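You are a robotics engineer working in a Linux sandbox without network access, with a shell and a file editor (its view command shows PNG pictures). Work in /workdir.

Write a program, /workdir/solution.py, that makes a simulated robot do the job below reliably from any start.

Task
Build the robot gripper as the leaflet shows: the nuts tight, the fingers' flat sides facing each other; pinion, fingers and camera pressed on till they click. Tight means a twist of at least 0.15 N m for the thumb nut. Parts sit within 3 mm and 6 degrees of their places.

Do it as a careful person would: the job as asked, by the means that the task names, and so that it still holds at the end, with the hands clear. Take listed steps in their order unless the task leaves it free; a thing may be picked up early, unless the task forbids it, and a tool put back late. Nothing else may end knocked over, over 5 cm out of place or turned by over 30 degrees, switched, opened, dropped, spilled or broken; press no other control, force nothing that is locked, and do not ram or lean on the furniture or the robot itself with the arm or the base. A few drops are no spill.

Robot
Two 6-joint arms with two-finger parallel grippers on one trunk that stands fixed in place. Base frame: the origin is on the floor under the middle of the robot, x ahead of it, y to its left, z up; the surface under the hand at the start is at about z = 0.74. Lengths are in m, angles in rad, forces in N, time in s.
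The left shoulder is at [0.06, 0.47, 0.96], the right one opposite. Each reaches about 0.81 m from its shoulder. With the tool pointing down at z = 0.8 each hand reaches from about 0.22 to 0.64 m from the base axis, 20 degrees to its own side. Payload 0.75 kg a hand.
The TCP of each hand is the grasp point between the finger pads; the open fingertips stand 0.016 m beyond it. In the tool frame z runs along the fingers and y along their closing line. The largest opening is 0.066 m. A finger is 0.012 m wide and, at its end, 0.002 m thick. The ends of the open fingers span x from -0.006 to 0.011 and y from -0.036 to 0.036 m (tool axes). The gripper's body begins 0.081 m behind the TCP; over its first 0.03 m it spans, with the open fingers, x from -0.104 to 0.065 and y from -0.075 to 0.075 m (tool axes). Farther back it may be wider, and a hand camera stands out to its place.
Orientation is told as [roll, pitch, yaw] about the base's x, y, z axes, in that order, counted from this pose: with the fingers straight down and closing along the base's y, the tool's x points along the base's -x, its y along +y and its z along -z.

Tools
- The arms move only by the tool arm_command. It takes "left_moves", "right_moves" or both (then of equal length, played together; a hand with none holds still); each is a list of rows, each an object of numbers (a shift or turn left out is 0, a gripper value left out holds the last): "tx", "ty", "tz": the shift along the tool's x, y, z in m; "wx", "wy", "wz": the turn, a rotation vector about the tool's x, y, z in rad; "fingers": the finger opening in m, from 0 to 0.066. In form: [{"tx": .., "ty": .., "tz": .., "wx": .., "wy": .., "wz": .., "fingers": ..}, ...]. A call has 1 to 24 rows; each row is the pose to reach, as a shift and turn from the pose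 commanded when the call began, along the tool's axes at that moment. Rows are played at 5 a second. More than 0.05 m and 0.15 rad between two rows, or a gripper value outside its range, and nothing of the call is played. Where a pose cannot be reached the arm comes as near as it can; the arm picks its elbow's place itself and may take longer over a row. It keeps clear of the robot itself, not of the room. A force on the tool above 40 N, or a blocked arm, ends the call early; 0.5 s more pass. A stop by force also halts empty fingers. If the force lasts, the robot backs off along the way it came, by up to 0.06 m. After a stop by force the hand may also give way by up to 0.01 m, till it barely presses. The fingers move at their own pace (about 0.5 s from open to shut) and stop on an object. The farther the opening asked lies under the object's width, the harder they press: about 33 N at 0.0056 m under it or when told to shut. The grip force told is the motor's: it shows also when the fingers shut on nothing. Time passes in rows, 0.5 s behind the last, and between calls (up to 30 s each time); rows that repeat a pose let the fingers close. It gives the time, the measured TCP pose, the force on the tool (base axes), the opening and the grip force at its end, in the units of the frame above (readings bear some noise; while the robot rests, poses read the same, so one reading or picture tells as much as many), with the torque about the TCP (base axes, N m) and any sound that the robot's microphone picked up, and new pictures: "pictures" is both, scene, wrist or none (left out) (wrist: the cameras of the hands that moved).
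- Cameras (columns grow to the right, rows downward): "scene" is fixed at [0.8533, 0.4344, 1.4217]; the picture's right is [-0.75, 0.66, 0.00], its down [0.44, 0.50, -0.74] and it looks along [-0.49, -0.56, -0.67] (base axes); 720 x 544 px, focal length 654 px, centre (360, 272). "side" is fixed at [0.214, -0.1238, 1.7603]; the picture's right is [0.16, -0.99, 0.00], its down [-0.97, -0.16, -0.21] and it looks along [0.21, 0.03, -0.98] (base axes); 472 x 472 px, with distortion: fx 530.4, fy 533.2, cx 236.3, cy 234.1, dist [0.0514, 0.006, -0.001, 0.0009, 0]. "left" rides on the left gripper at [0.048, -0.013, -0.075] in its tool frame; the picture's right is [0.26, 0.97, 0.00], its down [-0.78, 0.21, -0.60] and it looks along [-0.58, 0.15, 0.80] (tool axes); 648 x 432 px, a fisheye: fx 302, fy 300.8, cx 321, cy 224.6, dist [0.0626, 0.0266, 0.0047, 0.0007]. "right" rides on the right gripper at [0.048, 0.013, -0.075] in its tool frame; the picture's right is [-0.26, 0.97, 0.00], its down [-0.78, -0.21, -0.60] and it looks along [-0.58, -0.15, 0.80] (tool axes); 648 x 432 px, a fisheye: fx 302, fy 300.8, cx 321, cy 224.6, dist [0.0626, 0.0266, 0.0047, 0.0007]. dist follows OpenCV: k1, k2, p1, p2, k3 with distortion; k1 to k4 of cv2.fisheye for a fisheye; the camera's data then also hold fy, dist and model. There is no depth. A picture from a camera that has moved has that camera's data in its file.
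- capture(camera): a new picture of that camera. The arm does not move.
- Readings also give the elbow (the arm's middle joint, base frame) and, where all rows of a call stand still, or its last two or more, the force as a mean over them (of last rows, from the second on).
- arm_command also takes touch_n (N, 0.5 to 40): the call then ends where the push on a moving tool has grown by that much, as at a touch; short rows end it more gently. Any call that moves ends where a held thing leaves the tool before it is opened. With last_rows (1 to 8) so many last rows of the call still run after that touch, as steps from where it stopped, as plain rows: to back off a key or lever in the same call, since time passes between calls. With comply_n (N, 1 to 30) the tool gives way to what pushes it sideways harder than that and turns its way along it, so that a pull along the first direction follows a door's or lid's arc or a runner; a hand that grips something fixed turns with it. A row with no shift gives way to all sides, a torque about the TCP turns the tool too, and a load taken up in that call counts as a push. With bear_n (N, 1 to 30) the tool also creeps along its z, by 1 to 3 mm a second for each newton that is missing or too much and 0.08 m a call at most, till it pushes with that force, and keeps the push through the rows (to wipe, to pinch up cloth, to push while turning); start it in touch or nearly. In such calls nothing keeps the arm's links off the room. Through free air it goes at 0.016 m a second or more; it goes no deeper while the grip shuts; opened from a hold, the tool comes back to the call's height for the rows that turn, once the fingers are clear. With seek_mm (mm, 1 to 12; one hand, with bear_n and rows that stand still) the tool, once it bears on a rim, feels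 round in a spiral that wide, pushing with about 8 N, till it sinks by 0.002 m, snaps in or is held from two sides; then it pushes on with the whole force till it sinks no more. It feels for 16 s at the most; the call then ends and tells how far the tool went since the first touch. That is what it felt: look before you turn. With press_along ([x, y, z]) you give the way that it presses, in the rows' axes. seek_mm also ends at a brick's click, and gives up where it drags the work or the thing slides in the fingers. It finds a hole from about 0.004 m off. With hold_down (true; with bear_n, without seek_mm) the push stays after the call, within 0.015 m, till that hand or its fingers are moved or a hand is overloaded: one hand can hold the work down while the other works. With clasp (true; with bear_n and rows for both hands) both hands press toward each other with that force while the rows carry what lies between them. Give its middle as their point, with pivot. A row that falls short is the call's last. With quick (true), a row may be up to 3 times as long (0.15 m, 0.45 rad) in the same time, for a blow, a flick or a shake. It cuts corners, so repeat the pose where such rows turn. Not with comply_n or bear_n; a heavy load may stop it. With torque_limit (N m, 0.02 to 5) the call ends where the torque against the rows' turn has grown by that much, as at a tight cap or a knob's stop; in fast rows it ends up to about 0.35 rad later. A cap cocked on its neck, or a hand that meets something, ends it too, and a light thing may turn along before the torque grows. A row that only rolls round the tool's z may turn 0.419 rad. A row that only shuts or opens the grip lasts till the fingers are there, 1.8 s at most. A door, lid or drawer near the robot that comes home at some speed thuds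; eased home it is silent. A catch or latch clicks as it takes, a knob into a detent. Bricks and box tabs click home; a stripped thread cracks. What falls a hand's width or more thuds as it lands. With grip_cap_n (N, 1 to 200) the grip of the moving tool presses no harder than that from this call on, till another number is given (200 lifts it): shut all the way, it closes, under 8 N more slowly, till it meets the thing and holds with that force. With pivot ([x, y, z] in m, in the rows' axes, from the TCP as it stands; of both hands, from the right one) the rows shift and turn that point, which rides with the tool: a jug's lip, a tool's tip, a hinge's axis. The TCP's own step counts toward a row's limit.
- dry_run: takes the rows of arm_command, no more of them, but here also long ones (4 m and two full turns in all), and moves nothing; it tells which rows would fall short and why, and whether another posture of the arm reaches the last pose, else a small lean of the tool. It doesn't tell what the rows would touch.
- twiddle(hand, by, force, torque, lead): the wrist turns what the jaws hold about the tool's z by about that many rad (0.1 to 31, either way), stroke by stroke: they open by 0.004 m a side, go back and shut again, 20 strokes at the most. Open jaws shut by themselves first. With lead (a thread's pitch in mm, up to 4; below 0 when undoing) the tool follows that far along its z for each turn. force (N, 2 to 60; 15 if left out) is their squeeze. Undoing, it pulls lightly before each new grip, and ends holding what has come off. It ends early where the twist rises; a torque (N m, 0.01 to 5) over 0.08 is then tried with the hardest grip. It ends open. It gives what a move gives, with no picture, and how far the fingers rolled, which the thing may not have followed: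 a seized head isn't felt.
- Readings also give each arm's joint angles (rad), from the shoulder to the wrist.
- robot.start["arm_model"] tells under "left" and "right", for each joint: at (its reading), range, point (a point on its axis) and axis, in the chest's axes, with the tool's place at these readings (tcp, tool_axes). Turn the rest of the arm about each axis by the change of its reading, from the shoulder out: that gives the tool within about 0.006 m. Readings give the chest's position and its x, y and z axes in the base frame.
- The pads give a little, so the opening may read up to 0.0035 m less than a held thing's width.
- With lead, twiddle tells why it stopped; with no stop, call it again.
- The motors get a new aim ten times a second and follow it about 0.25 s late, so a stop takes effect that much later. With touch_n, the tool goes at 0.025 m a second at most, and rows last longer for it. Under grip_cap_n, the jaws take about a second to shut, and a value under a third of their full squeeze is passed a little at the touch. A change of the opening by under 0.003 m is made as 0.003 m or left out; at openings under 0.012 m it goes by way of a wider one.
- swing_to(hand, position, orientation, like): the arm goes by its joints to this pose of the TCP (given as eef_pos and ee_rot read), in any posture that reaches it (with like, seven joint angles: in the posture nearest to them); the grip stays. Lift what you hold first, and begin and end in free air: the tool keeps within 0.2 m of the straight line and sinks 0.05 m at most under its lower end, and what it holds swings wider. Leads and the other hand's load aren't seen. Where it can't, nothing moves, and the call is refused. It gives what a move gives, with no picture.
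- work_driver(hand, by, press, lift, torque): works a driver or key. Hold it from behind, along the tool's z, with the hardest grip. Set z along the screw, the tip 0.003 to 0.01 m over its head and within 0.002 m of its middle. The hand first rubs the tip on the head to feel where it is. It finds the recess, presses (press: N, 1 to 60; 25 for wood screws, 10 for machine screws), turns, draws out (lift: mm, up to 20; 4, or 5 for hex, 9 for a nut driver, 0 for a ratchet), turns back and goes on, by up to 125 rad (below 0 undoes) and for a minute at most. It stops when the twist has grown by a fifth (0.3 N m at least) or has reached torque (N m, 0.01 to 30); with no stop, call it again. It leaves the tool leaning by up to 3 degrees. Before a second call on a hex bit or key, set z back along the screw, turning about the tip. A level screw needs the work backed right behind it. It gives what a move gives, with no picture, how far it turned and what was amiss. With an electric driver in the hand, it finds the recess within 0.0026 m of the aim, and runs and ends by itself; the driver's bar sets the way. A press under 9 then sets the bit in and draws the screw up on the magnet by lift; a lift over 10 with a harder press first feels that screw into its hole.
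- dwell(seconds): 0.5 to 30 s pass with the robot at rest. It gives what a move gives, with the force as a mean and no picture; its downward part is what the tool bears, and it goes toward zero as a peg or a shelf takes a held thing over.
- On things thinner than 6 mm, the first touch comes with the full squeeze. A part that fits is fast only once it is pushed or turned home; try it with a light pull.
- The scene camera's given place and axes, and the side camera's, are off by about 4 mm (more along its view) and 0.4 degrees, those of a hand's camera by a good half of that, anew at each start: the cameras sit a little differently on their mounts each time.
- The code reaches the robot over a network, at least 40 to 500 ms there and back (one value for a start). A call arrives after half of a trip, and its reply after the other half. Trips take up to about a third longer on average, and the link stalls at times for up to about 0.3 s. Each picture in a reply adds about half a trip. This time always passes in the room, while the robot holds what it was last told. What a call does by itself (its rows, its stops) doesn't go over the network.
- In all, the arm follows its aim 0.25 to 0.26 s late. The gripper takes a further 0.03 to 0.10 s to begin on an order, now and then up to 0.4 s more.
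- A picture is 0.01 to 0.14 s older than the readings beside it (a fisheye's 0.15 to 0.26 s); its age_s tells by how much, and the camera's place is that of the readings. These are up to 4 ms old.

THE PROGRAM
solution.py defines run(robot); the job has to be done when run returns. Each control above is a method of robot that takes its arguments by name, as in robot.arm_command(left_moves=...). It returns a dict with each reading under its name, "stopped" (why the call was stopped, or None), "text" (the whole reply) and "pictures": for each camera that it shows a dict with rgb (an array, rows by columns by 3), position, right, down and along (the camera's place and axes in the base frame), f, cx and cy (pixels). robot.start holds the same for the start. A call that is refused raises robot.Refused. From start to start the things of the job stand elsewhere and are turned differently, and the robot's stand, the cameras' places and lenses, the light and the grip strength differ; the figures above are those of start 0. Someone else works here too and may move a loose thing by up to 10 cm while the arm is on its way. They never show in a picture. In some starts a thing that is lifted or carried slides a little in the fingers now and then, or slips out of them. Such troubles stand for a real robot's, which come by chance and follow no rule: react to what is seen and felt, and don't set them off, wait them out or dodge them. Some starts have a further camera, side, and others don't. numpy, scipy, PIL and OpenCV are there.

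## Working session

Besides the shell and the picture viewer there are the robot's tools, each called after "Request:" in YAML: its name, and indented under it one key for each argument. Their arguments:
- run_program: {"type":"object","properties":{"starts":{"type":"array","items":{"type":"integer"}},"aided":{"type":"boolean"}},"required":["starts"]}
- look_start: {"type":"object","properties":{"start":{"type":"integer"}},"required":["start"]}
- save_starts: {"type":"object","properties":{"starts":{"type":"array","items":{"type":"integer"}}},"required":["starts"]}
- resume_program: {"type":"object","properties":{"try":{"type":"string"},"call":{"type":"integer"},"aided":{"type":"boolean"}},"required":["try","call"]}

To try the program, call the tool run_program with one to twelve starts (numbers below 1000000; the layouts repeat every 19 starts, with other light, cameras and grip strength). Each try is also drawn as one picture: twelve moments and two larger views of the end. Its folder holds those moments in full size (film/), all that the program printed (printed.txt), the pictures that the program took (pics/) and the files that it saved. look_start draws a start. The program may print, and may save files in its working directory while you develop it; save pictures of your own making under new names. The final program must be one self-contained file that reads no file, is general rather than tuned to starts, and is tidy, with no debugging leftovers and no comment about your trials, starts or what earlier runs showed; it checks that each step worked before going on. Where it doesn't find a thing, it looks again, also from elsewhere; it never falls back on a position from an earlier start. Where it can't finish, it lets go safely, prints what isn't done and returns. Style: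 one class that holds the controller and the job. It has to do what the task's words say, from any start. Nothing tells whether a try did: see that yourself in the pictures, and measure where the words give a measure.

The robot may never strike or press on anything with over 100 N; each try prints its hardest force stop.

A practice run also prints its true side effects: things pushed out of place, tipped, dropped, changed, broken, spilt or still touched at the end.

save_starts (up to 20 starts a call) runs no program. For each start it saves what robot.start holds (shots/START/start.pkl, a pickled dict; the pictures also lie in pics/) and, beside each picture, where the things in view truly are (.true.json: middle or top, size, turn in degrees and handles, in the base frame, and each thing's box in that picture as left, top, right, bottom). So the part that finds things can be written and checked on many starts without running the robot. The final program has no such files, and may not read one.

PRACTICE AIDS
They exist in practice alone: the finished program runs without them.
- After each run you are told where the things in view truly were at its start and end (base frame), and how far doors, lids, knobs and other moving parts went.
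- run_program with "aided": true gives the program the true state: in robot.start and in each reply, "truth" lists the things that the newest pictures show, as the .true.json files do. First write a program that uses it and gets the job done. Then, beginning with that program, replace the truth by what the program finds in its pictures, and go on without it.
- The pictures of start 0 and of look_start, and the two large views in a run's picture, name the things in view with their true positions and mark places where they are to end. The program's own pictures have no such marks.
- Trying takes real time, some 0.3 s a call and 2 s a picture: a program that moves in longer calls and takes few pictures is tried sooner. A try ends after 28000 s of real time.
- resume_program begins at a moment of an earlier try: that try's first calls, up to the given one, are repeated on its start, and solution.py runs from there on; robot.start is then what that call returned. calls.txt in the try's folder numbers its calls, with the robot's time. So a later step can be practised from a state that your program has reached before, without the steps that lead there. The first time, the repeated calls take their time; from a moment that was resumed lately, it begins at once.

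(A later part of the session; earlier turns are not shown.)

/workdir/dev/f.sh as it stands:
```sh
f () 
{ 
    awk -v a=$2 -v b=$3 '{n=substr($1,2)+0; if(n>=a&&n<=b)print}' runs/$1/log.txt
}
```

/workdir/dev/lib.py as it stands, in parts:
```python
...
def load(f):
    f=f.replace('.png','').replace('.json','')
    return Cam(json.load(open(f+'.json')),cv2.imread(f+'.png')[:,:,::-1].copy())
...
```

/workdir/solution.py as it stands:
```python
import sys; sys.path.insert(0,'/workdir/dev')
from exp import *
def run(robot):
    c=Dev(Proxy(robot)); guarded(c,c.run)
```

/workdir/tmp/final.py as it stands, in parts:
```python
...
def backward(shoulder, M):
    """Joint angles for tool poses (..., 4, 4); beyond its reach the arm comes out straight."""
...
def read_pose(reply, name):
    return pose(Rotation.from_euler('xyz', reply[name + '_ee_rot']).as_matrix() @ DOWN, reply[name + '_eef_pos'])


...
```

```bash
cd /workdir; cat src/i_fit.py; cat dev/build.py
```

```text
from h_hand import *


class Fitter(Handler):

    # ------------------------------------------------------------ watching the work

    def on_slider(self, slider):
        """The fitted parts that ride on one of the racks, or for 0 those that are fixed on the base."""
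        return [step.part for step in self.steps if step.part and step.slider == slider]

    def assembly(self, *without):
        """The base and the fitted parts, with their poses in the base's axes."""
        return [(self.base_shape, np.eye(4))] + [(step.part.kind.shape, step.part.place) for step in self.steps
                                                 if step.part and not any(step.part is part for part in without)]

    def held(self, view, base):
        """What the hand of a view holds, with its pose in the base's axes."""
        load = view.arm.load
        return [(load.kind.shape, inverse(base) @ view.tool @ load.hold)] if load else []

    def set_place(self, part, offset):
        part.place = shift(offset) @ part.goal
        part.pose = self.base @ part.place

    def sight_assembly(self, view, guess):
        """The pose of the base by a picture of it and of the parts that are fixed on it."""
        sliding = self.on_slider(-1) + self.on_slider(1)
        others = [(shape, guess @ N) for shape, N in self.held(view, guess) + [(part.kind.shape, part.place) for part in sliding]]
        bodies, sights = self.assembly(*sliding), [(view, view.camera)]
        found = fit(bodies, guess, sights, np.repeat([0.002, 0.01], 3), (5, 4, 3, 2, 1.5, 1, 1), None, others)
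        if found.support < 0.45:
            for start in [self.base] + [shift(0.003 * way) @ guess for way in (X, -X, Y, -Y, UP)]:
                other = fit(bodies, start, sights, np.repeat([0.003, 0.03], 3), (7, 5, 3, 2, 1.5, 1, 1), None, others)
                found = max(found, other, key=lambda item: item.support)
        self.note('assembly', view, found, guess)
        return found.pose

    def slid_by(self, slider):
        """How far along the track a rack is known to be from its place."""
        return sum((part.place - part.goal)[1, 3] for part in self.on_slider(slider)[:1])

    def sight_slider(self, view, base, slider):
        """The displacement of a rack, with what is on it, from its place; None if the picture does not show it."""
        group, camera, ys = self.on_slider(slider), inverse(base) @ view.camera, slider * np.arange(-13, 11) * MM
        bodies, others = [(part.kind.shape, part.goal) for part in group], self.assembly(*group) + self.held(view, base)
        patch = make_patch(view, camera, move(group[0].goal, group[0].kind.shape.middle), 0.048, 100)
        counts, sums = colour_fills(patch, [[(shape, shift(Y * y) @ N) for shape, N in bodies] for y in ys], others)
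        best = np.argmax(sums - 1.5 * np.abs(ys - self.slid_by(slider)) / MM)
        found = fit(bodies, shift(Y * ys[best]), [(view, camera)], (0.0004, 0.0015, 0.0004, 0.004, 0.008, 0.01),
                    (3, 2, 1.5, 1, 1), None, others)
        self.note('slider', view, base, slider, found, bodies, ys[best], counts[best], sums[best])
        if sums[best] < 30 + 0.25 * counts[best]:
            return None
        for part in group:
            self.set_place(part, Y * (move(found.pose, PEG * (1, slider, 1))[1] - PEG[1] * slider))
        return found.pose

    def sight_part(self, view, base, part):
        """By a picture: whether a fitted part is there at all, and whether it sits where it should."""
        shape, camera, others = part.kind.shape, inverse(base) @ view.camera, self.assembly(part)
        found = fit([(shape, np.eye(4))], part.place, [(view, camera)], np.repeat([0.002, 0.03], 3), (5, 4, 3, 2, 1.5, 1, 1),
                    None, others)
        patch = make_patch(view, camera, move(found.pose, shape.middle), 1.1 * shape.radius, 64)
        (count,), (total,) = colour_fills(patch, [[(shape, found.pose)]], others)
        off = np.linalg.norm(move(found.pose, shape.middle) - move(part.place, shape.middle))
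        there = found.support + 0.4 * total / (count + 30) > 0.5 and found.count > 30
        self.note('placed', view, part, found, base, total / (count + 30))
        return there, there and off < 3 * MM and unlike(part.kind, found.pose, part.place) < 0.1 + 0.1 * part.kind.round

    def check_part(self, part, views, strictly=True):
        """Tell by these views, and if they leave doubt by further ones, whether a fitted part is on its place."""
        for k in range(3):
            if k == len(views):
                views.append(self.close_view(part, views))
            base = self.sight_assembly(views[k], self.base)
            for slider in filter(self.on_slider, (-1, 1)):
                self.sight_slider(views[k], base, slider)
            if self.sight_part(views[k], base, part)[strictly]:
                return True
        return False

    def confirm(self, step, views):
        """Count a fitted part as loose again if it is not seen on its place."""
        part = step.part
        if not self.check_part(part, views, not part.kind.clicks and step.name != 'nut' and step.doubts < 2):
            part.step, step.part, step.done = None, None, False
            step.doubts += 1
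            raise Trouble(f'the {step.name} is not on its place')

    def observe(self, arm, job):
        """From the last picture: how far the held part is from its goal, in the base's axes."""
        view = self.hand_view(arm)
        self.check_hold(arm, view)
        job.base = self.sight_assembly(view, job.base)
        if job.step.slider and self.on_slider(job.step.slider):
            seen, mouth = self.sight_slider(view, job.base, job.step.slider), job.place[:3, 3] + UP * job.step.depth
            way = Y * self.slid_by(job.step.slider) if seen is None else move(seen, mouth) - mouth
            job.goal = shift(way * (1, 1, 0)) @ job.place
        return self.misplacement(arm, job)

    def misplacement(self, arm, job):
        at = inverse(job.base) @ arm.tool @ arm.load.hold
        return np.r_[at[:3, 3] - job.goal[:3, 3], turn_vector(at[:3, :3] @ job.goal[:3, :3].T)]

    # ------------------------------------------------------------ fitting a part

    def joints_for(self, arm, job, offset):
        """The joint angles that put the held part at an offset from its goal, by what was learnt so far."""
        M = shift(offset) @ job.goal
        return backward(arm.shoulder, self.base @ nudged(M, job.bias, M[:3, 3]) @ inverse(arm.load.hold))

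    def push(self, arm, force):
        """The lead of the joints that makes the hand press its part down with a force."""
        return -force * jacobian(arm.shoulder, arm.q, (arm.tool @ arm.load.hold)[:3, 3])[2] / STIFFNESS

    def land(self, arm, job, aside, high, low, in_air=False):
        """Hop to one height over the goal and come down to another, each joint always from the same side; learn from it."""
        top, end = (self.joints_for(arm, job, np.r_[aside, height]) for height in (high, low))
        (sag, friction), level = leads(arm, end), np.array([1, 0, 0, 1, 0, 1])
        drag = friction * np.where(level, 1, np.sign(end - top))
        rise = backward(arm.shoulder, shift((0, 0, max(0, high - self.misplacement(arm, job)[2]))) @ arm.tool)
        aims = [rise + sag - drag * (1 - level)] * 2 + [top + sag - drag * (1 + level)]
        n = int((high - low) / 0.002) + 1
        aims += [top + (end - top) * k / n + sag + drag * (1 - 3 * level * max(0, 1 - k / 3)) for k in range(1, n + 1)]
        meant, hold = shift(np.r_[aside, low]) @ job.goal, arm.load.hold
        self.drive(arm, aims + aims[-1:], pictures='wrist')
        off = self.observe(arm, job)
        at = inverse(job.base) @ arm.tool @ hold
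        error = np.r_[(at - meant)[:3, 3] * (1, 1, in_air), turn_vector(at[:3, :3] @ meant[:3, :3].T)]
        limit = np.repeat([0.008, 0.06], 3)
        job.bias = np.clip(job.bias - error * max(0.35, 0.8 / (1 + job.landings / 2)), -limit, limit)
        job.landings += 1
        self.note('try', job, off, arm, aside)
        return off

    def approach(self, arm, job):
        """Bring the held part just over its goal; gives how far it is from that goal."""
        depth, at_goal = job.step.depth, self.base @ job.goal @ inverse(arm.load.hold)
        self.travel(arm, shift((0, 0, depth + 0.018)) @ at_goal, rest=1, pictures='wrist')
        self.observe(arm, job)
        if not np.isfinite(strain(arm, self.joints_for(arm, job, UP * depth))):
            raise Trouble(f'the {job.step.name} cannot reach its place as it is held')
        return self.land(arm, job, (0, 0), depth + 0.015, depth + 0.007, True)

    def likely_spots(self, misses):
        """Where to try next, beside where the goal is seen: the likeliest spot that the misses so far leave."""
        steps = np.linspace(-2.5, 2.5, 21) * MM
        grid = np.stack(np.meshgrid(steps, steps), -1)
        chance = np.exp(-0.5 * (grid ** 2).sum(-1) / (0.7 * MM) ** 2)
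        for miss in misses:
            chance *= 1 - 0.7 * np.exp(-0.5 * ((grid - miss) ** 2).sum(-1) / (0.45 * MM) ** 2)
        return grid.reshape(-1, 2)[cv2.GaussianBlur(chance, (0, 0), 2).argmax()]

    def engage(self, arm, job):
        """Set the part down on its place again and again till it goes in, and let it sink; gives the height left."""
        depth = job.step.depth
        while job.landings < 45:
            off = self.land(arm, job, self.likely_spots(job.misses), depth + 0.007, depth - 0.006)
            if self.has_clicked(job):
                return 0
            if off[2] < depth - 0.0022 and np.hypot(*off[:2]) < job.kind.play:
                left = self.sink(arm, job, off[2])
                if left < off[2] - 0.003 or left < job.kind.drop + 0.003 or self.has_clicked(job):
                    return left
            job.misses.append(off[:2])
        raise Trouble(f'the {job.step.name} does not go on')

    def has_clicked(self, job):
        return job.kind.clicks and 'snap' in self.sounds

    def sink(self, arm, job, height):
        """Lower a part that has gone in till it meets something; gives the height left."""
        start, whole = arm.tool, height - job.kind.drop + (0 if job.kind.drop else 0.003)
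        stages = max(1, int(np.ceil(whole / 0.007)))
        for k in range(stages):
            a, b = (shift(-UP * max(whole, 0) * i / stages) @ start for i in (k, k + 1))
            self.follow(arm, self.straight(arm, a, b, 0.002), rest=1)
            if arm.tool[2, 3] - b[2, 3] > 0.0045:
                break
        self.note('sink', job, arm, height - start[2, 3] + arm.tool[2, 3])
        return height - start[2, 3] + arm.tool[2, 3]

    def press(self, arm, job, left):
        """Press the part home, harder stage by stage till it clicks if it is one that does; tells whether it is home."""
        start, lead = arm.tool, self.lag(arm) - leads(arm, arm.q)[0]
        for force in job.kind.forces:
            if self.has_clicked(job) or arm.force[2] > 32 or (start - arm.tool)[2, 3] > max(left, 0) + 0.004:
                break
            q = backward(arm.shoulder, shift(UP * (arm.tool - start)[2, 3]) @ start)
            before, lead = lead, self.push(arm, force)
            stopped = self.send(arm, [q + leads(arm, q)[0] + before + (lead - before) * share for share in (0.4, 0.7, 1, 1)])
            self.note('press', job, arm, force, (arm.tool - start)[2, 3])
            if stopped:
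                break
        self.relax(arm, pictures='wrist')
        if job.kind.clicks:
            return self.has_clicked(job)
        off = self.observe(arm, job)
        self.note('home', job, off, arm)
        return -0.004 < off[2] < job.kind.drop + 0.0035 and np.hypot(*off[:2]) < job.kind.play

    def fit_part(self, step):
        arm, goal = self.fetch(step)
        arm.load.job = Rec(step=step, kind=arm.load.kind, base=self.base, place=goal, goal=goal, bias=np.r_[UP * 0.0015, 0, 0, 0],
                           landings=0, misses=[], caught=False)
        self.note('fetched', step, arm, arm.load.job)
        self.finish_part(arm, arm.load.job)

    def finish_part(self, arm, job):
        self.sounds = ''
        if job.step.name == 'nut':
            return self.start_nut(arm, job)
        self.approach(arm, job)
        if not any(self.press(arm, job, self.engage(arm, job)) for _ in range(3)):
            raise Trouble(f'the {job.step.name} does not go home')
        self.leave(arm, job)
        self.glide(arm, self.raised(arm, arm.tool, 0.02), fingers=WIDEST, rest=1, pictures='wrist')
        self.confirm(job.step, [self.hand_view(arm)])

    def leave(self, arm, job):
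        """Let go of a part that is on its place."""
        part, step = arm.load.part, job.step
        gap = next((gap for gap in (0.005, 0.003) if self.clearance(
            arm, arm.tool, min(WIDEST, arm.load.width + 2 * gap), self.obstacles(), False) > MM), 0.002)
        offset = Y * self.slid_by(step.slider) + UP * NUT_RUN * (step.name == 'nut')
        part.step, step.part, part.goal = step, part, job.place
        try:
            self.let_go(arm, gap)
        finally:
            self.set_place(part, offset)

    # ------------------------------------------------------------ the racks' places along the track

    def straddle(self, point, opening):
        """The arm, and its tool's pose, whose fingers stand best to both sides of a point along the track."""
        options, things = [], self.obstacles()
        for arm, yaw, tilt in itertools.product(self.arms, (0, np.pi), (0, 0.15, -0.15, 0.3, -0.3, 0.45, -0.45, 0.6, -0.6)):
            R = rot_z(yaw) @ DOWN @ rot_y(tilt)
            tool = self.base @ pose(R, point - R @ PADS)
            cost = strain(arm, backward(arm.shoulder, np.array([tool, shift(UP * 0.05) @ tool]))).max() + 2 * tilt ** 2
            options.append((cost + 0.1 * arm.parked, arm, tool))
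        for cost, arm, tool in sorted(options, key=lambda option: option[0]):
            if np.isfinite(cost) and self.clearance(arm, tool, opening, things) > 0.5 * MM:
                return arm, tool
        raise Trouble('no hand has room to shift the rack')

    def align_slider(self, slider, play):
        """Bring a rack back to its place along the track, between the closing fingers of an empty hand."""
        width = 0.018 if len(self.on_slider(slider)) > 1 else 0.0096
        for _ in range(6):
            y = self.slid_by(slider)
            if abs(y) < play:
                return
            left = y - np.clip(y, -0.007, 0.007)
            target, opening = PEG * (1, slider, 1) + Y * left, width + 2 * (abs(y - left) + 0.004)
            arm, tool = self.straddle(target, opening)
            view = self.look_from(arm, tool @ shift((0, 0, -0.025)), fingers=opening)
            base = self.sight_assembly(view, self.base)
            self.sight_slider(view, base, slider)
            if abs(self.slid_by(slider) - y) > 0.0015 or abs(self.slid_by(slider)) < play:
                continue
            if not self.come_down(arm, shift(move(base, target) - move(self.base, target)) @ tool):
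                raise Trouble('the hand met something beside the rack')
            for _ in range(3):
                base = self.sight_assembly(self.look_again(arm), base)
                aside = (move(inverse(base) @ arm.tool, PADS) - target)[1]
                if abs(aside) < 0.6 * MM:
                    break
                self.glide(arm, shift(-aside * base[:3, 1]) @ arm.tool, rest=1)
            self.work_fingers(arm, width)
            self.note('nudge', arm, y, aside)
            self.work_fingers(arm, opening)
            for part in self.on_slider(slider):
                self.set_place(part, Y * left)
            self.glide(arm, arm.tool @ shift((0, 0, -0.025)), rest=1, pictures='wrist')
            view = self.hand_view(arm)
            self.sight_slider(view, self.sight_assembly(view, base), slider)
        if abs(self.slid_by(slider)) > play + MM:
            raise Trouble('a rack does not stay on its place')
"""src/*.py -> one tidy file (default tmp/final.py)"""
import glob,re,sys,ast
out=sys.argv[1] if len(sys.argv)>1 else '/workdir/tmp/final.py'
HEAD='''"""Builds the robot gripper of the leaflet with two arms.

The base serves as a calibration target for the arms and their cameras. The loose parts are found by their colours
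and edges, turned over on the mat where no single grip takes them to their place, and fitted under the hand camera.
Every step is checked by sight, sound or twist, and taken again if it did not work.
"""
'''
tops,bodies=[],[]
for f in sorted(glob.glob('/workdir/src/?_*.py')):
    s=re.sub(r'^from \w+ import \*\n+','',open(f).read())
    s=re.sub(r'class Trouble\(Exception\):\n.*\n+','',s)
    m=re.match(r'class \w+(\(\w+\))?:\n+',s)
    (bodies if m else tops).append((s[m.end():] if m else s).rstrip('\n'))
body='\n\n'.join(bodies)
body=re.sub(r'\n\n    def note\(self, \*what\):\n        pass','',body)
body=re.sub(r'\n *self\.note\(.*','',body).replace('Trouble','RuntimeError')
text=HEAD+'\n\n\n'.join(tops)+'\n\n\n# ---------------------------------------------------------------- the controller and the job\n\nclass GripperBuilder:\n    """Moves the arms, keeps track of the parts and works through the leaflet."""\n\n'+body+'\n\n\ndef run(robot):\n    GripperBuilder(robot).run()\n'
open(out,'w').write(text)
tree=ast.parse(text)
names=[n.id for n in ast.walk(tree) if isinstance(n,ast.Name) and isinstance(n.ctx,ast.Load)]+[n.attr for n in ast.walk(tree) if isinstance(n,ast.Attribute) and isinstance(n.ctx,ast.Load)]
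defs=[n.name for n in ast.walk(tree) if isinstance(n,ast.FunctionDef)]
for d in set(defs):
    if d not in names and d not in('__init__',): print('unused def',d)
cls=[n for n in tree.body if isinstance(n,ast.ClassDef)][0]; ms=[n.name for n in cls.body if isinstance(n,ast.FunctionDef)]
for d in set(ms):
    if ms.count(d)>1: print('double',d)
for n in tree.body:
    if isinstance(n,ast.Assign):
        for t in ast.walk(n.targets[0]):
            if isinstance(t,ast.Name) and t.id not in names: print('unused const',t.id)
for fn in ast.walk(tree):
    if isinstance(fn,ast.FunctionDef):
        ld={n.id for n in ast.walk(fn) if isinstance(n,ast.Name) and isinstance(n.ctx,ast.Load)}
        for v in {n.id for n in ast.walk(fn) if isinstance(n,ast.Name) and isinstance(n.ctx,ast.Store)}|{a.arg for a in fn.args.args}:
            if v not in ld and v not in('_','self'): print('unused local',fn.name,v)
for a in {n.attr for n in ast.walk(tree) if isinstance(n,ast.Attribute) and isinstance(n.ctx,ast.Store)}|{k.arg for n in ast.walk(tree) if isinstance(n,ast.Call) and getattr(n.func,'id','')=='Rec' for k in n.keywords}:
    if a not in names: print('unused attr',a)
L=text.split('\n'); print(len(L),'lines; longest',max(map(len,L)),'over 130:',[i+1 for i,l in enumerate(L) if len(l)>130])
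```

```bash
cd /workdir; . dev/f.sh; f 035_start11 25 125 | cut -c1-200
```

```text
[31 109] survey 10
[31 109] ready rms 0.82 [465.5  97.8 749.1   0.    0.   -0.1] 16 []
[31 109] ck ready 31
[32 126] inspect servo 1.04 rival 0.97 tilt 0 [-90. -46.  25.] #1
[32 126] MOVE servo left final [0, 0] elbow [np.float64(1.06), np.float64(0.78)] w 24 [ 0.  0. 23.]
[33 133] hover 0.95 [ 0.1 -0.4  0.2 -0.4  0.3  0. ] #2
[34 135] down [ 0.5 -0.1 -0.4  0.2  0.  -0.1]
[35 136] shut left [-0.1 -0.1  0.2  0.2  0.  -0.1] open 23.0 of 24.0 33.4
[36 138]   hold sup 0.64 n 369 in 0.70 [ 0.  -0.4 -0.3 -0.1 -0.5 -0. ] #3
[36 138] ck held0 36
[38 146]   hold sup 0.61 n 369 in 0.67 [ 0.   0.   0.   0.1 -0.  -0. ] #4
[38 146]   assembly sup 0.76 n 595 [-0.6  0.6 -1.5  0.1 -0.1  0.1] #5
[39 149]   hold sup 0.60 n 370 in 0.64 [ 0.   0.  -0.  -0.  -0.   0.1] #6
[39 149]   assembly sup 0.76 n 597 [-0.5  0.6 -0.6  0.1 -0.1  0.1] #7
[39 149] TRY servo 1 [2.  2.5] aim [0. 0.] z 7.3 [ 0.3  0.2 -0.1] enc 808.9 Fz 2.5 bias [-1.6 -2.   1.3] 
[40 152]   hold sup 0.55 n 335 in 0.54 [-0.1  0.1 -0.1  0.2  0.2 -0. ] #8
[40 152]   assembly sup 0.74 n 617 [-0.4  0.6 -0.3  0.1 -0.2  0.1] #9
[40 152] TRY servo 2 [-0.1 -0.4] aim [0. 0.] z -4.6 [0.3 0.2 0. ] enc 797.4 Fz 2.4 bias [-1.6 -1.8  1.3] 
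[42 155] SINK left -0.3 F [-4.1  4.5  8.3] [ 0 23  4 -1 -4  0] 
[43 157] PRESS 10 dz -0.2 F [ 6.5 -5.2  9.7] 
[44 158]   hold sup 0.53 n 326 in 0.48 [-0.  -0.   0.  -0.1  0.1 -0. ] #10
[44 158]   assembly sup 0.73 n 587 [-0.5  0.5 -1.   0.1 -0.2  0.1] #11
[44 158] HOME [ 0.2 -0.3  0.5] [ 0.1  0.2 -0. ] F [-3.5  2.5  1.2] False
[47 162]   assembly sup 0.64 n 1455 [-0.5  0.3 -0.1  0.3  0.2 -0.1] #12
[47 162] PLACED servo sup 0.67 n 339 fill 0.53 [ 0.3 -0.3  0.1] [-0.8 -0.  -0. ] #13
[47 162] DONE 0 servo cpu 49 mem 180
[47 162] ck done0 47
[48 165] inspect track 1.20 rival 0.93 tilt 0 [-133.   93.    8.] #14
[48 165] MOVE track left final [0, 0] elbow [np.float64(1.75), np.float64(0.83)] w 60 [0. 0. 8.]
[50 176] hover 1.09 [-0.5 -0.   0.6  0.1 -0.   0. ] #15
[51 178] down [-0.5 -0.8 -0.3 -0.2 -0.   0.2]
[52 179] shut left [-0.5 -0.6 -0.1 -0.2  0.1  0.2] open 58.9 of 60.0 33.0
[53 181]   hold sup 0.76 n 828 in 0.81 [-0.1 -0.4 -0.1 -0.1  0.3  0.2] #16
[53 181] ck held1 53
[55 189]   hold sup 0.84 n 827 in 0.73 [-0.1  0.   0.   0.   0.1  0. ] #17
[55 189]   assembly sup 0.68 n 127 [-0.5  0.  -0.4  0.1 -0.3  0. ] #18
[56 192]   hold sup 0.84 n 827 in 0.73 [ 0. -0. -0. -0. -0. -0.] #19
[56 192]   assembly sup 0.73 n 146 [-0.5  0.1 -0.2  0.1 -0.5  0. ] #20
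[56 192] TRY track 1 [1.5 0.8] aim [0. 0.] z 7.8 [-0.1  0.5 -0.2] enc 845.3 Fz 2.1 bias [-1.2 -0.6  0.9] 
[57 195]   hold sup 0.85 n 827 in 0.72 [ 0.  -0.   0.  -0.1 -0.  -0. ] #21
[57 195]   assembly sup 0.79 n 159 [-0.4  0.2 -0.6  0.1 -0.7  0.1] #22
[57 195] TRY track 2 [1.3 0.8] aim [0. 0.] z -5.0 [-0.1  0.3  0.1] enc 832.1 Fz 1.9 bias [-1.9 -1.1  0.9] 
[61 202] SINK left 0.4 F [ 0.8 -1.6  9.5] [ 0 22  7  3 -4 -1] 
[62 203] PRESS 10 dz -0.0 F [-0.1 -0.5  8.4] 
[63 204]   hold sup 0.83 n 741 in 0.73 [-0.   0.1  0.   0.3  0.1  0. ] #23
[63 204]   assembly sup 0.77 n 321 [-0.3  0.6 -0.5  0.2 -0.1  0.2] #24
[63 204] HOME [ 0.6 -0.   0.6] [-0.1 -0.1  0. ] F [-4.3  4.4 -1.8] False
[66 208]   assembly sup 0.80 n 1271 [-0.1  0.3  0.5  0.2  0.2  0.2] #25
[66 208] PLACED track sup 0.89 n 768 fill 0.87 [0. 0. 0.] [-0.   0.2  0. ] #26
[66 208] DONE 1 track cpu 57 mem 180
[66 208] ck done1 66
[67 212] inspect pinion 0.79 rival 0.00 tilt 101 [ 94. 380.  -0.] #27
[69 220] inspect pinion 0.82 rival 0.60 tilt 102 [ 95. 379.  -0.] #28
[69 220] MOVE pinion left down [8, 8] elbow [np.float64(1.18), np.float64(1.65)] w 20 [ 0.  -0.   5.5]
[71 238] hover 0.83 [-0.1 -0.9  0.7 -0.   0.3  0.1] #29
[72 240] down [ 1.3  0.3 -0.8 -0.3  0.2  0.1]
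[73 241] shut left [ 1.3 -0.1 -0.3 -0.1  0.2 -0.3] open 16.1 of 20.0 33.1
[74 243]   hold sup 0.52 n 137 in 0.85 [-0.5 -0.3  0.   0.3 -1.4 -0. ] #30
[75 248]   hold sup 0.59 n 137 in 0.69 [ 0.6  0.2  0.1  0.2 -1.1 -0. ] #31
[79 254] inspect pinion 0.86 rival 0.67 tilt 102 [-124.   91.   10.] #32
[80 258] inspect pinion 0.90 rival 0.71 tilt 101 [-125.   91.   10.] #33
[80 258] MOVE pinion left down [20, 21] elbow [np.float64(1.56), np.float64(1.6)] w 13 [ 0.   0.  15.5]
[81 268] hover 0.85 [-0.6  1.2  0.4 -0.  -0.2 -0.2] #34
[82 270] down [-0.1 -0.8  0.1 -0.1 -0.1 -0. ]
[83 271] shut left [ 0.6 -0.3  0.9 -0.1 -0.1 -0.1] open 11.8 of 13.0 32.8
[84 273]   hold sup 0.57 n 165 in 0.81 [ 1.  -0.4 -2.6 -1.8  0.6  0. ] #35
[85 280]   hold sup 0.60 n 166 in 0.75 [ 0.1 -0.   0.  -0.3  0.4  0. ] #36
[89 286] inspect pinion 0.99 rival 0.81 tilt 100 [-125.   91.   10.] #37
[91 294] inspect pinion 0.94 rival 0.69 tilt 100 [-125.   92.   10.] #38
[91 294] MOVE pinion left down [41, 33] elbow [np.float64(1.62), np.float64(1.52)] w 13 [ 0.   0.  15.5]
[94 309] anchor left True [ 0  0  1  1 -2 -2]
[94 309] TROUBLE the left arm was stopped: a row fell short
[97 312] anchor left True [0 0 0 0 0 0]
[97 312] TROUBLE the left arm was stopped: a row fell short
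[100 314] anchor left True [ 1  0  0 -2  0  5]
[100 314] TROUBLE the left arm was stopped: a row fell short
[103 317] anchor left True [ 0  0  0  0 -1  0]
[103 317] TROUBLE the left arm was stopped: a row fell short
[106 322] inspect pinion 0.94 rival 0.81 tilt 100 [-125.   91.   10.] #39
[108 330] inspect pinion 0.94 rival 0.68 tilt 101 [-125.   91.   10.] #40
[108 330] MOVE pinion left down [34, 40] elbow [np.float64(1.81), np.float64(1.32)] w 13 [ 0.   0.  15.5]
[111 345] anchor left True [ 0  0 -1 -1  2 -2]
[111 345] TROUBLE the left arm was stopped: a row fell short
[114 350] inspect pinion 0.94 rival 0.72 tilt 101 [-124.   90.   10.] #41
[116 357] inspect pinion 0.93 rival 0.66 tilt 101 [-125.   90.   10.] #42
[116 357] MOVE pinion left down [49, 29] elbow [np.float64(1.76), np.float64(1.42)] w 20 [0.  0.  5.5]
[117 365] hover 0.90 [-2.7  1.   0.8  0.   0.1  0.2] #43
[118 367] down [-0.9  0.8 -1.2  0.1 -0.4  0.4]
[119 368] shut left [-0.7  0.3 -0.4  0.1 -0.3  0.2] open 16.1 of 20.0 32.8
[120 369]   hold sup 0.71 n 140 in 0.60 [-0.4 -0.1 -0.9  0.3 -0.4  0. ] #44
[121 374]   hold sup 0.66 n 138 in 0.76 [-0.2 -0.  -0.5  0.1 -0.1  0. ] #45
[125 381] inspect pinion 0.95 rival 0.67 tilt 1 [-121.   91.    8.] #46
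[125 381] MOVE pinion left final [1, 0] elbow [np.float64(1.7), np.float64(0.81)] w 13 [ 0.  0. 13.]
```

```bash
cd /workdir; sed -n '90,112p' runs/035_start11/calls.log | cut -c1-330; python - <<'E'
import json
d=json.load(open('/workdir/shots/11/pics/000_scene.true.json')) if __import__('os').path.exists('/workdir/shots/11/pics/000_scene.true.json') else None
print(type(d))
import glob; print(glob.glob('/workdir/shots/11/pics/*'))
for t in (d if isinstance(d,list) else d.get('things',d)): print(t)
E
```

```text
90 292.7 arm_command 
91 293.5 arm_command 
92 306.5 arm_command 
93 307.9 arm_command ["left hand out of reach, approached as far as the arm can: row 4 (row 4: the arm would meet the robot's body; short by 0.002 m and 0.105 rad)"]
94 308.8 swing_to 
95 309.8 arm_command 
96 310.6 arm_command ["left hand out of reach, approached as far as the arm can: row 1 (row 1: the arm would meet the robot's body; short by 0.009 m and 0.017 rad)"]
97 311.5 swing_to 
98 312.5 arm_command 
99 313.4 arm_command ["left hand out of reach, approached as far as the arm can: row 1 (row 1: the arm would meet the robot's body; short by 0.009 m and 0.017 rad)"]
100 314.3 swing_to 
101 315.3 arm_command 
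102 316.1 arm_command ["left hand out of reach, approached as far as the arm can: row 1 (row 1: the arm would meet the robot's body; short by 0.008 m and 0.017 rad)"]
103 316.9 swing_to 
104 317.9 arm_command 
105 319.6 arm_command 
106 322.5 arm_command 
107 328.9 arm_command 
108 329.7 arm_command 
109 342.2 arm_command 
110 343.8 arm_command ["left hand out of reach, approached as far as the arm can: row 5 (row 5: the arm would meet the robot's body; short by 0.002 m and 0.087 rad)"]
111 344.6 swing_to 
112 345.6 arm_command 
<class 'dict'>
['/workdir/shots/11/pics/000_scene.png', '/workdir/shots/11/pics/000_left.json', '/workdir/shots/11/pics/000_left.png', '/workdir/shots/11/pics/000_side.true.json', '/workdir/shots/11/pics/000_scene.json', '/workdir/shots/11/pics/000_scene.true.json', '/workdir/shots/11/pics/000_right.true.json', '/workdir/shots/11/pics/000_right.png', '/workdir/shots/11/pics/000_left.true.json', '/workdir/shots/11/pics/000_side.json', '/workdir/shots/11/pics/000_right.json', '/workdir/shots/11/pics/000_side.png']
{'name': 'servo', 'centre': [0.373, 0.054, 0.776], 'size': [0.045, 0.024, 0.052], 'yaw': 89.0, 'tilt': 0, 'foot_top_z': [0.75, 0.801], 'box': [356, 251, 383, 287]}
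{'name': 'rack track', 'centre': [0.331, 0.192, 0.758], 'size': [0.148, 0.06, 0.016], 'yaw': -100.0, 'tilt': 0, 'foot_top_z': [0.75, 0.765], 'box': [350, 190, 429, 250]}
{'name': 'rack', 'centre': [0.321, -0.012, 0.763], 'size': [0.062, 0.025, 0.029], 'yaw': 166.0, 'tilt': 11, 'foot_top_z': [0.747, 0.78], 'box': [309, 270, 339, 302]}
{'name': 'keeper strip', 'centre': [0.506, 0.315, 0.764], 'size': [0.148, 0.015, 0.004], 'yaw': -90.0, 'tilt': 0, 'foot_top_z': [0.762, 0.766], 'box': [491, 190, 531, 237]}
{'name': 'fingertip pad', 'centre': [0.324, 0.069, 0.761], 'size': [0.012, 0.018, 0.022], 'yaw': 119.0, 'tilt': 0, 'foot_top_z': [0.75, 0.772], 'box': [343, 248, 355, 263]}
{'name': 'rack', 'centre': [0.347, -0.235, 0.763], 'size': [0.062, 0.025, 0.029], 'yaw': -156.0, 'tilt': 11, 'foot_top_z': [0.747, 0.78], 'box': [218, 380, 265, 405]}
{'name': 'keeper strip', 'centre': [0.552, 0.315, 0.764], 'size': [0.148, 0.015, 0.004], 'yaw': -90.0, 'tilt': 0, 'foot_top_z': [0.762, 0.766], 'box': [517, 198, 555, 247]}
{'name': 'fingertip pad', 'centre': [0.372, -0.077, 0.761], 'size': [0.012, 0.018, 0.022], 'yaw': 166.0, 'tilt': 0, 'foot_top_z': [0.75, 0.772], 'box': [314, 314, 329, 334]}
{'name': 'pinion', 'centre': [0.558, 0.479, 0.748], 'size': [0.018, 0.018, 0.016], 'yaw': -78.0, 'tilt': 102, 'foot_top_z': [0.735, 0.761], 'box': [562, 177, 574, 189]}
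{'name': 'finger', 'centre': [0.433, -0.055, 0.782], 'size': [0.018, 0.016, 0.065], 'yaw': -90.0, 'tilt': 0, 'foot_top_z': [0.75, 0.815], 'box': [357, 305, 373, 342]}
{'name': 'finger', 'centre': [0.433, -0.11, 0.782], 'size': [0.018, 0.016, 0.065], 'yaw': -90.0, 'tilt': 0, 'foot_top_z': [0.75, 0.815], 'box': [335, 330, 353, 368]}
{'name': 'thumb nut', 'centre': [0.489, -0.004, 0.758], 'size': [0.022, 0.022, 0.016], 'yaw': -155.0, 'tilt': 0, 'foot_top_z': [0.75, 0.766], 'box': [408, 316, 424, 333]}
{'name': 'thumb nut', 'centre': [0.523, -0.275, 0.75], 'size': [0.022, 0.022, 0.016], 'yaw': 3.0, 'tilt': 90, 'foot_top_z': [0.736, 0.765], 'box': [320, 477, 341, 498]}
{'name': 'thumb nut', 'centre': [0.307, -0.151, 0.758], 'size': [0.022, 0.022, 0.016], 'yaw': -161.0, 'tilt': 0, 'foot_top_z': [0.75, 0.766], 'box': [247, 330, 263, 347]}
{'name': 'thumb nut', 'centre': [0.474, -0.147, 0.758], 'size': [0.022, 0.022, 0.016], 'yaw': -164.0, 'tilt': 0, 'foot_top_z': [0.75, 0.766], 'box': [346, 378, 363, 397]}
{'name': 'wrist camera', 'centre': [0.458, 0.293, 0.771], 'size': [0.026, 0.022, 0.043], 'yaw': -42.0, 'tilt': 0, 'foot_top_z': [0.75, 0.793], 'box': [473, 195, 491, 218]}
```

```bash
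cd /workdir; grep -h "short by" runs/*/calls.log | sed 's/.*(row [0-9]*: //; s/; short.*//' | sort | uniq -c; grep -c "short by" runs/*/calls.log | grep -v ":0"; ls runs/035_start11 | grep -v jpg; sed -n '92,95p' runs/035_start11/calls.txt | cut -c1-600; grep "short by" runs/035_start10/calls.log | cut -c1-300; . dev/f.sh; f 035_start10 31 45 | cut -c1-200
```

```text
      1 joint 2 at its end (1 is at the shoulder)
      1 the arm is stretched
      5 the arm would meet the robot's body
runs/030_start0/calls.log:1
runs/035_start10/calls.log:1
runs/035_start11/calls.log:5
calls.log
calls.txt
ck_done0.pkl
ck_done1.pkl
ck_done10.pkl
ck_done11.pkl
ck_done2.pkl
ck_done3.pkl
ck_done4.pkl
ck_done5.pkl
ck_done6.pkl
ck_done7.pkl
ck_done8.pkl
ck_done9.pkl
ck_held0.pkl
ck_held1.pkl
ck_held10.pkl
ck_held11.pkl
ck_held2.pkl
ck_held3.pkl
ck_held4.pkl
ck_held5.pkl
ck_held6.pkl
ck_held7.pkl
ck_held8.pkl
ck_held9.pkl
ck_ready.pkl
film
film.png
log.txt
pics
printed.txt
solution.py
92 306.5 s arm_command
93 307.9 s arm_command
94 308.8 s swing_to
95 309.8 s arm_command
36 175.2 arm_command ['right hand out of reach, approached as far as the arm can: row 5 (row 5: joint 2 at its end (1 is at the shoulder); short by 0.004 m and 0.0 rad)']
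[32 138] survey 9
[32 138] ready rms 0.82 [516.1  48.3 750.    0.    0.   -0. ] 16 []
[32 138] ck ready 32
[33 158] inspect nut 0.88 rival 0.74 tilt 0 [106. -38.   8.] #1
[33 158] MOVE nut right down [52, 33] elbow [np.float64(0.46), np.float64(1.13)] w 22 [ 0.  0. 10.]
[35 173] hover 0.93 [-0.7 -1.5  0.7 -0.2  0.1 -0. ] #2
[37 176] anchor right True [ 0  0  1 -1 -2  2]
[37 176] TROUBLE the right arm was stopped: a row fell short
[40 184] inspect nut 0.92 rival 0.78 tilt 0 [105. -37.   8.] #3
[40 184] MOVE nut right down [52, 33] elbow [np.float64(0.5), np.float64(1.13)] w 22 [ 0.  0. 10.]
[41 191] hover 0.93 [-0.1 -2.1  0.6  0.1  0.   0. ] #4
[42 194] down [ 2.7  0.9 -2.2 -0.1  0.2 -0.1]
[44 197] down [ 1.5  0.7 -2.   0.1  0.3 -0.1]
```

```bash
cd /workdir; . dev/f.sh; f 035_start11 590 700 | cut -c1-200; grep -n "TROUBLE" runs/035_start11/log.txt; sed -n '628,640p' runs/035_start11/calls.log | cut -c1-330
```

```text
[591 1698]   turned  twist 0.20 [-2 21 -7  1  4 22] [-0.7  1.1  7.5] [0.11, 0.3, 0.22]
[592 1699]   creep 1 twist 0.20 q5 -0.617 [-3 20 -6  1  3 22] [0.06, -0.08, 0.22] 19.5 
[593 1700]   creep 2 twist 0.25 q5 -0.573 [-3 18  1  4  0 28] [-0.3, -0.06, 0.25] 19.5 
[594 1701]   creep 3 twist 0.34 q5 -0.532 [-2 17 10  0 -8 37] [-0.14, 0.1, 0.32] 19.5 
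[594 1701] STROKE left tilt 0 17 of 17 turns 6.06 True 19.5
[597 1705]   assembly sup 0.65 n 1930 [ 1.2 -1.2 -0.5  0.1  0.1 -0. ] #201
[597 1705]   slider -1 y 1 fill 328/539 sup 0.65 n 110 [0.8 0.  0.4] [-0.  -0.1  0.2] #202
[597 1705]   slider 1 y -1 fill 499/641 sup 0.76 n 219 [ 1.  -1.1  0.3] [-0.   0.  -0.4] #203
[597 1705] PLACED nut sup 0.78 n 150 fill 0.68 [-0.6 -0.   0.7] [ 0.2  0.2 -0.1] #204
[597 1705] DONE 10 nut cpu 229 mem 251
[597 1705] ck done10 597
[598 1709] inspect finger 0.98 rival 0.67 tilt 0 [ -30. -155.   32.] #205
[598 1709] MOVE finger right down [0, 0] elbow [np.float64(0.83), np.float64(0.91)] w 16 [ 0. -3. 25.]
[600 1723] hover 0.98 [ 0.6 -1.3  0.1 -0.1  0.2  1.8] #206
[601 1724] down [-2.6 -0.6  3.4 -0.1 -0.4  0. ]
[603 1728] down [-0.6  0.1  0.7 -0.3 -0.4 -0.1]
[604 1729] shut right [-0.3 -0.2  1.5 -0.1 -0.3 -0.1] open 14.8 of 16.0 33.2
[605 1731]   hold sup 0.66 n 268 in 0.89 [-0.1 -0.1 -1.2  0.6 -0.   0.4] #207
[606 1734]   hold sup 0.67 n 268 in 0.83 [-0.  -0.  -0.1  0.1  0.   0.3] #208
[610 1741] inspect finger 1.01 rival 0.87 tilt 0 [-133. -101.   32.] #209
[610 1741] MOVE finger left final [7, 8] elbow [np.float64(0.76), np.float64(0.81)] w 16 [ 0. -3. 25.]
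[612 1753] hover 0.97 [-0.1  0.3 -1.  -0.1 -0.1  1.3] #210
[613 1755] down [ 0.1 -0.3  1.  -0.1  0.   0.1]
[614 1756] shut left [ 0.3  0.3  3.6 -0.1  0.1  0. ] open 14.8 of 16.0 33.0
[615 1758]   hold sup 0.69 n 263 in 0.84 [-0.1 -0.2 -1.6  0.4  0.4 -0.1] #211
[615 1758] ck held11 615
[616 1763]   hold sup 0.74 n 262 in 0.87 [-0.  -0.  -0.4  0.3  0.2 -0.3] #212
[616 1763]   assembly sup 0.74 n 716 [ 1.8 -1.  -0.6  0.1 -0.2 -0.1] #213
[616 1763]   slider -1 y 1 fill 368/418 sup 0.63 n 133 [ 0.5  0.2 -0.1] [0.  0.1 0.1] #214
[617 1765]   hold sup 0.73 n 262 in 0.87 [-0.   0.  -0.1  0.1  0.1 -0.2] #215
[617 1765]   assembly sup 0.74 n 720 [ 2.  -0.9 -0.6  0.2 -0.3 -0. ] #216
[617 1765]   slider -1 y 1 fill 330/368 sup 0.57 n 97 [ 0.5  0.3 -0.1] [0.  0.1 0.2] #217
[617 1765] TRY finger 1 [-1.7  1.3] aim [0. 0.] z 7.8 [-0.4  0.1 -0.3] enc 866.5 Fz 3.8 bias [ 1.4 -1.2  0.8] 
[618 1769]   hold sup 0.69 n 260 in 0.88 [-0.1  0.1  0.1 -0.   0.  -0.2] #218
[618 1769]   assembly sup 0.70 n 743 [ 1.7 -0.8 -0.5  0.1 -0.3 -0.1] #219
[618 1769]   slider -1 y 3 fill 146/185 sup 0.34 n 20 [-0.2  2.7  0. ] [-0.   0.  -0.2] #220
[618 1769] TRY finger 2 [ 1.1 -1.4] aim [0. 0.] z -5.9 [0.1 0.  0. ] enc 852.9 Fz 4.3 bias [ 1.2 -1.7  0.8] 
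[620 1772] SINK left -0.1 F [-6.1  6.3  7.6] [  0  17  15   2 -10   2] 
[621 1774] PRESS 14 dz -0.2 F [-1.2  0.7 11. ] 
[622 1775] PRESS 21 dz -1.2 F [-2.8  2.8 17.3] ['heard: snap']
[626 1780]   assembly sup 0.74 n 1307 [ 1.7 -0.9 -0.4  0.1 -0.  -0. ] #221
[626 1780]   slider -1 y 1 fill 1055/1383 sup 0.66 n 416 [ 0.4  1.  -0.1] [0.1 0.  0.9] #222
[626 1780]   slider 1 y 0 fill 542/630 sup 0.67 n 204 [ 0.5 -1.  -0.1] [-0.  -0.  -0.1] #223
[626 1780] PLACED finger sup 0.71 n 313 fill 0.82 [ 0.6 -0.1  0.2] [ 0.1 -0.1  2. ] #224
[626 1780] DONE 11 finger cpu 243 mem 251
[626 1780] ck done11 626
[627 1784] inspect finger 0.98 rival 0.74 tilt 0 [ -30. -210.   32.] #225
[627 1784] MOVE finger left final [38, 38] elbow [np.float64(0.39), np.float64(1.41)] w 16 [ 0. -3. 25.]
[629 1795] hover 1.00 [ 1.5 -0.2 -0.6 -0.9 -0.5  3.4] #226
[630 1797] down [ 2.1 -0.2  1.8  0.1  0.1  0. ]
[632 1801] down [ 1.3  0.7  0.8  0.2  0.1 -0. ]
[633 1802] shut left [ 0.4  0.3  1.3  0.1 -0.   0.2] open 14.8 of 16.0 33.2
[635 1804] anchor left True [ 0 -1  2  1 -1  1]
[635 1804] TROUBLE the left arm was stopped: stopped in row 6 (left hand): the force on the tool passed its limit at 40 N (the readings are from after the stop); the commanded pose is now the measured
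[637 1806] anchor left True [ 1  1 -3 -1  3  1]
[637 1806] TROUBLE the left arm was stopped: stopped in row 4 (left hand): the force on the tool passed its limit at 40 N (the readings are from after the stop); the commanded pose is now the measured
88:[94 309] TROUBLE the left arm was stopped: a row fell short
90:[97 312] TROUBLE the left arm was stopped: a row fell short
92:[100 314] TROUBLE the left arm was stopped: a row fell short
94:[103 317] TROUBLE the left arm was stopped: a row fell short
99:[111 345] TROUBLE the left arm was stopped: a row fell short
168:[163 481] TROUBLE the rack is not where it was seen
299:[304 906] TROUBLE the nut is not where it was seen
525:[635 1804] TROUBLE the left arm was stopped: stopped in row 6 (left hand): the force on the tool passed its limit at 40 N (the readings are from after the stop); the commanded pose is now the measured one
527:[637 1806] TROUBLE the left arm was stopped: stopped in row 4 (left hand): the force on the tool passed its limit at 40 N (the readings are from after the stop); the commanded pose is now the measured one
628 1794.6 arm_command 
629 1795.4 arm_command 
630 1797.4 arm_command 
631 1799.1 arm_command 
632 1800.7 arm_command 
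633 1801.7 arm_command 
634 1803.3 arm_command ['stops so far: 1, the hardest at 40 N', 'stopped in row 6 (left hand): the force on the tool passed its limit at 40 N (the readings are from after the stop); the commanded pose is now the measured one']
635 1804.2 swing_to ['stops so far: 1, the hardest at 40 N']
636 1805.5 arm_command ['stops so far: 2, the hardest at 40 N', 'stopped in row 4 (left hand): the force on the tool passed its limit at 40 N (the readings are from after the stop); the commanded pose is now the measured one']
637 1806.3 swing_to ['stops so far: 2, the hardest at 40 N']
```

```bash
cd /workdir; python - <<'E'
import pickle,numpy as np,sys
sys.path.insert(0,'dev')
from exp import *
s=pickle.load(open('shots/11/start.pkl','rb'))
for n in('left','right'):
    m=s['arm_model'][n]
    for k,v in m.items(): print(n,k,np.round(v,3).tolist())
    sh=np.add(s['chest position'],m['point'][1]); print(backward(sh,read_pose(s,n)).round(3),s[n+'_joint angles'])
E
grep -rh "joints allow" runs/0*/printed.txt runs/0*/log.txt 2>/dev/null | head -3; cat dev/dbg.py | head -50; grep -n "dry_run" -r dev runs/0*/solution.py | head -5
```

```text
left at [0.397, -0.004, 0.0, 1.746, -0.001, 1.415, 0.393]
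left range [[-3.054, 3.054], [-1.815, 1.222], [0.0, 0.0], [0.035, 3.107], [-3.054, 3.054], [-1.833, 2.199], [-3.054, 3.054]]
left point [[0.06, 0.47, -0.048], [0.06, 0.47, 0.0], [0.06, 0.47, 0.0], [0.114, 0.448, 0.3], [0.296, 0.371, 0.266], [0.386, 0.333, 0.249], [0.385, 0.334, 0.144]]
left axis [[0.0, 0.0, -1.0], [0.386, 0.922, 0.0], [0.0, 0.0, 0.0], [0.386, 0.922, 0.0], [-0.909, 0.381, 0.17], [0.386, 0.922, 0.001], [0.014, -0.007, 1.0]]
right joints allow a turn about the tool's z of: [2.269, -3.84]
left joints allow a turn about the tool's z of: [4.014, -2.094]
right joints allow a turn about the tool's z of: [2.094, -4.014]
import sys,os,pickle,time,copy
sys.path.insert(0,'/workdir/src'); sys.path.insert(0,'/workdir/dev')
import glob,importlib
_top=importlib.import_module(sorted(os.path.basename(f)[:-3] for f in glob.glob('/workdir/src/?_*.py'))[-1]); globals().update({k:v for k,v in vars(_top).items() if not k.startswith('__')})
import lib
np.set_printoptions(precision=2,suppress=True,linewidth=200)
def pr(M): return twist_of(M)*[1000,1000,1000,57.3,57.3,57.3]
def overlay(view,groups,camera=None,k=2,crop=True,pad=25,g=0.75):
    camera=view.camera if camera is None else camera
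    rgb=view.rgb if hasattr(view,'rgb') else view.image.astype('u1'); P=[]
    for n,bodies in enumerate(groups):
        p=[project(view.lens,move(inverse(camera),x[2])) for x in seen_pieces(bodies,np.eye(4),view,camera,(),None)]
        P.append(np.vstack(p) if p else np.zeros((0,2)))
    a,b=np.zeros(2,int),np.array(rgb.shape[1::-1])
    if crop and len(P[0]): a=np.maximum(P[0].min(0).astype(int)-pad,0); b=P[0].max(0).astype(int)+pad
    im=lib.up(rgb[a[1]:b[1],a[0]:b[0]],k,g)
    for p,c in zip(P,[(0,255,0),(255,0,255),(0,255,255)]*9):
        for q in (p-a+0.5)*k-0.5: cv2.circle(im,tuple(int(round(t*16)) for t in q),9,c,-1,cv2.LINE_AA,4)
    return np.ascontiguousarray(im[::-1,::-1])
def show(ims,n,f='/workdir/tmp/a.png',W=1600):
    g=lib.grid(ims,n)
    if g.shape[1]>W: g=cv2.resize(g,None,fx=W/g.shape[1],fy=W/g.shape[1],interpolation=cv2.INTER_AREA)
    lib.save(f,g)

NAMES={'servo':'servo','rack track':'track','rack':'rack','keeper strip':'keeper','fingertip pad':'pad','pinion':'pinion','finger':'finger','thumb nut':'nut','wrist camera':'camera'}
class FakeRobot:
    def __init__(s,n): s.start=pickle.load(open(f'/workdir/shots/{n%19}/start.pkl','rb'))
def truth_of(n):
    out={}
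    for f in glob.glob(f'/workdir/shots/{n%19}/pics/*.true.json'):
        for t in __import__('json').load(open(f))['things']:
            if t['name'] in NAMES: out[(t['name'],tuple(t['centre']))]=t
    return list(out.values())
def compare(parts,truth):
    for t in truth:
        c=[p for p in parts if p.kind.name==NAMES[t['name']]]
        d=[(move(p.pose,p.kind.shape.middle)-t['centre'])*1e3 for p in c]
        if not c or min(np.linalg.norm(x) for x in d)>15: print('   MISSING',t['name'],t['centre'],t['tilt']); continue
        i=np.argmin([np.linalg.norm(x) for x in d]); p=c[i]; tilt=np.degrees(np.arccos(p.pose[2,2]))
        bad=abs(tilt-t['tilt'])>8 and not(p.kind.name=='keeper' and tilt>170)
        if bad or p.score<0.7 or np.linalg.norm(d[i])>9: print('  ',p.kind.name,'score %.2f sup %.2f'%(p.score,p.support),d[i].round(),'tilt %.0f true %.0f'%(tilt,t['tilt']))

def pack(v):
    return dict(png=cv2.imencode('.png',v.raw)[1],lens=v.lens,camera=v.camera,gain=v.gain,arm=v.arm.name,mount=v.arm.mount,tool=v.tool,opening=v.opening,read=v.read)
def unpack(d):
    raw=cv2.imdecode(d['png'],1)
    return Rec(rgb=raw,image=cv2.GaussianBlur(raw.astype('f4'),(0,0),0.7),lens=d['lens'],camera=d['camera'],gain=d['gain'],tool=d['tool'],opening=d['opening'],mount=d['mount'],name=d['arm'],
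               covers=[(JAW,inverse(d['mount'])@N,0.7*MM) for N in jaw_poses(d['opening'])])Traceback (most recent call last):
  File "<stdin>", line 7, in <module>
    return _wrapfunc(a, 'round', decimals=decimals, out=out)
    return _wrapit(obj, method, *args, **kwds)
    result = getattr(arr, method)(*args, **kwds)
numpy._core._exceptions._UFuncOutputCastingError: Cannot cast ufunc 'multiply' output from dtype('float64') to dtype('bool') with casting rule 'same_kind'
```

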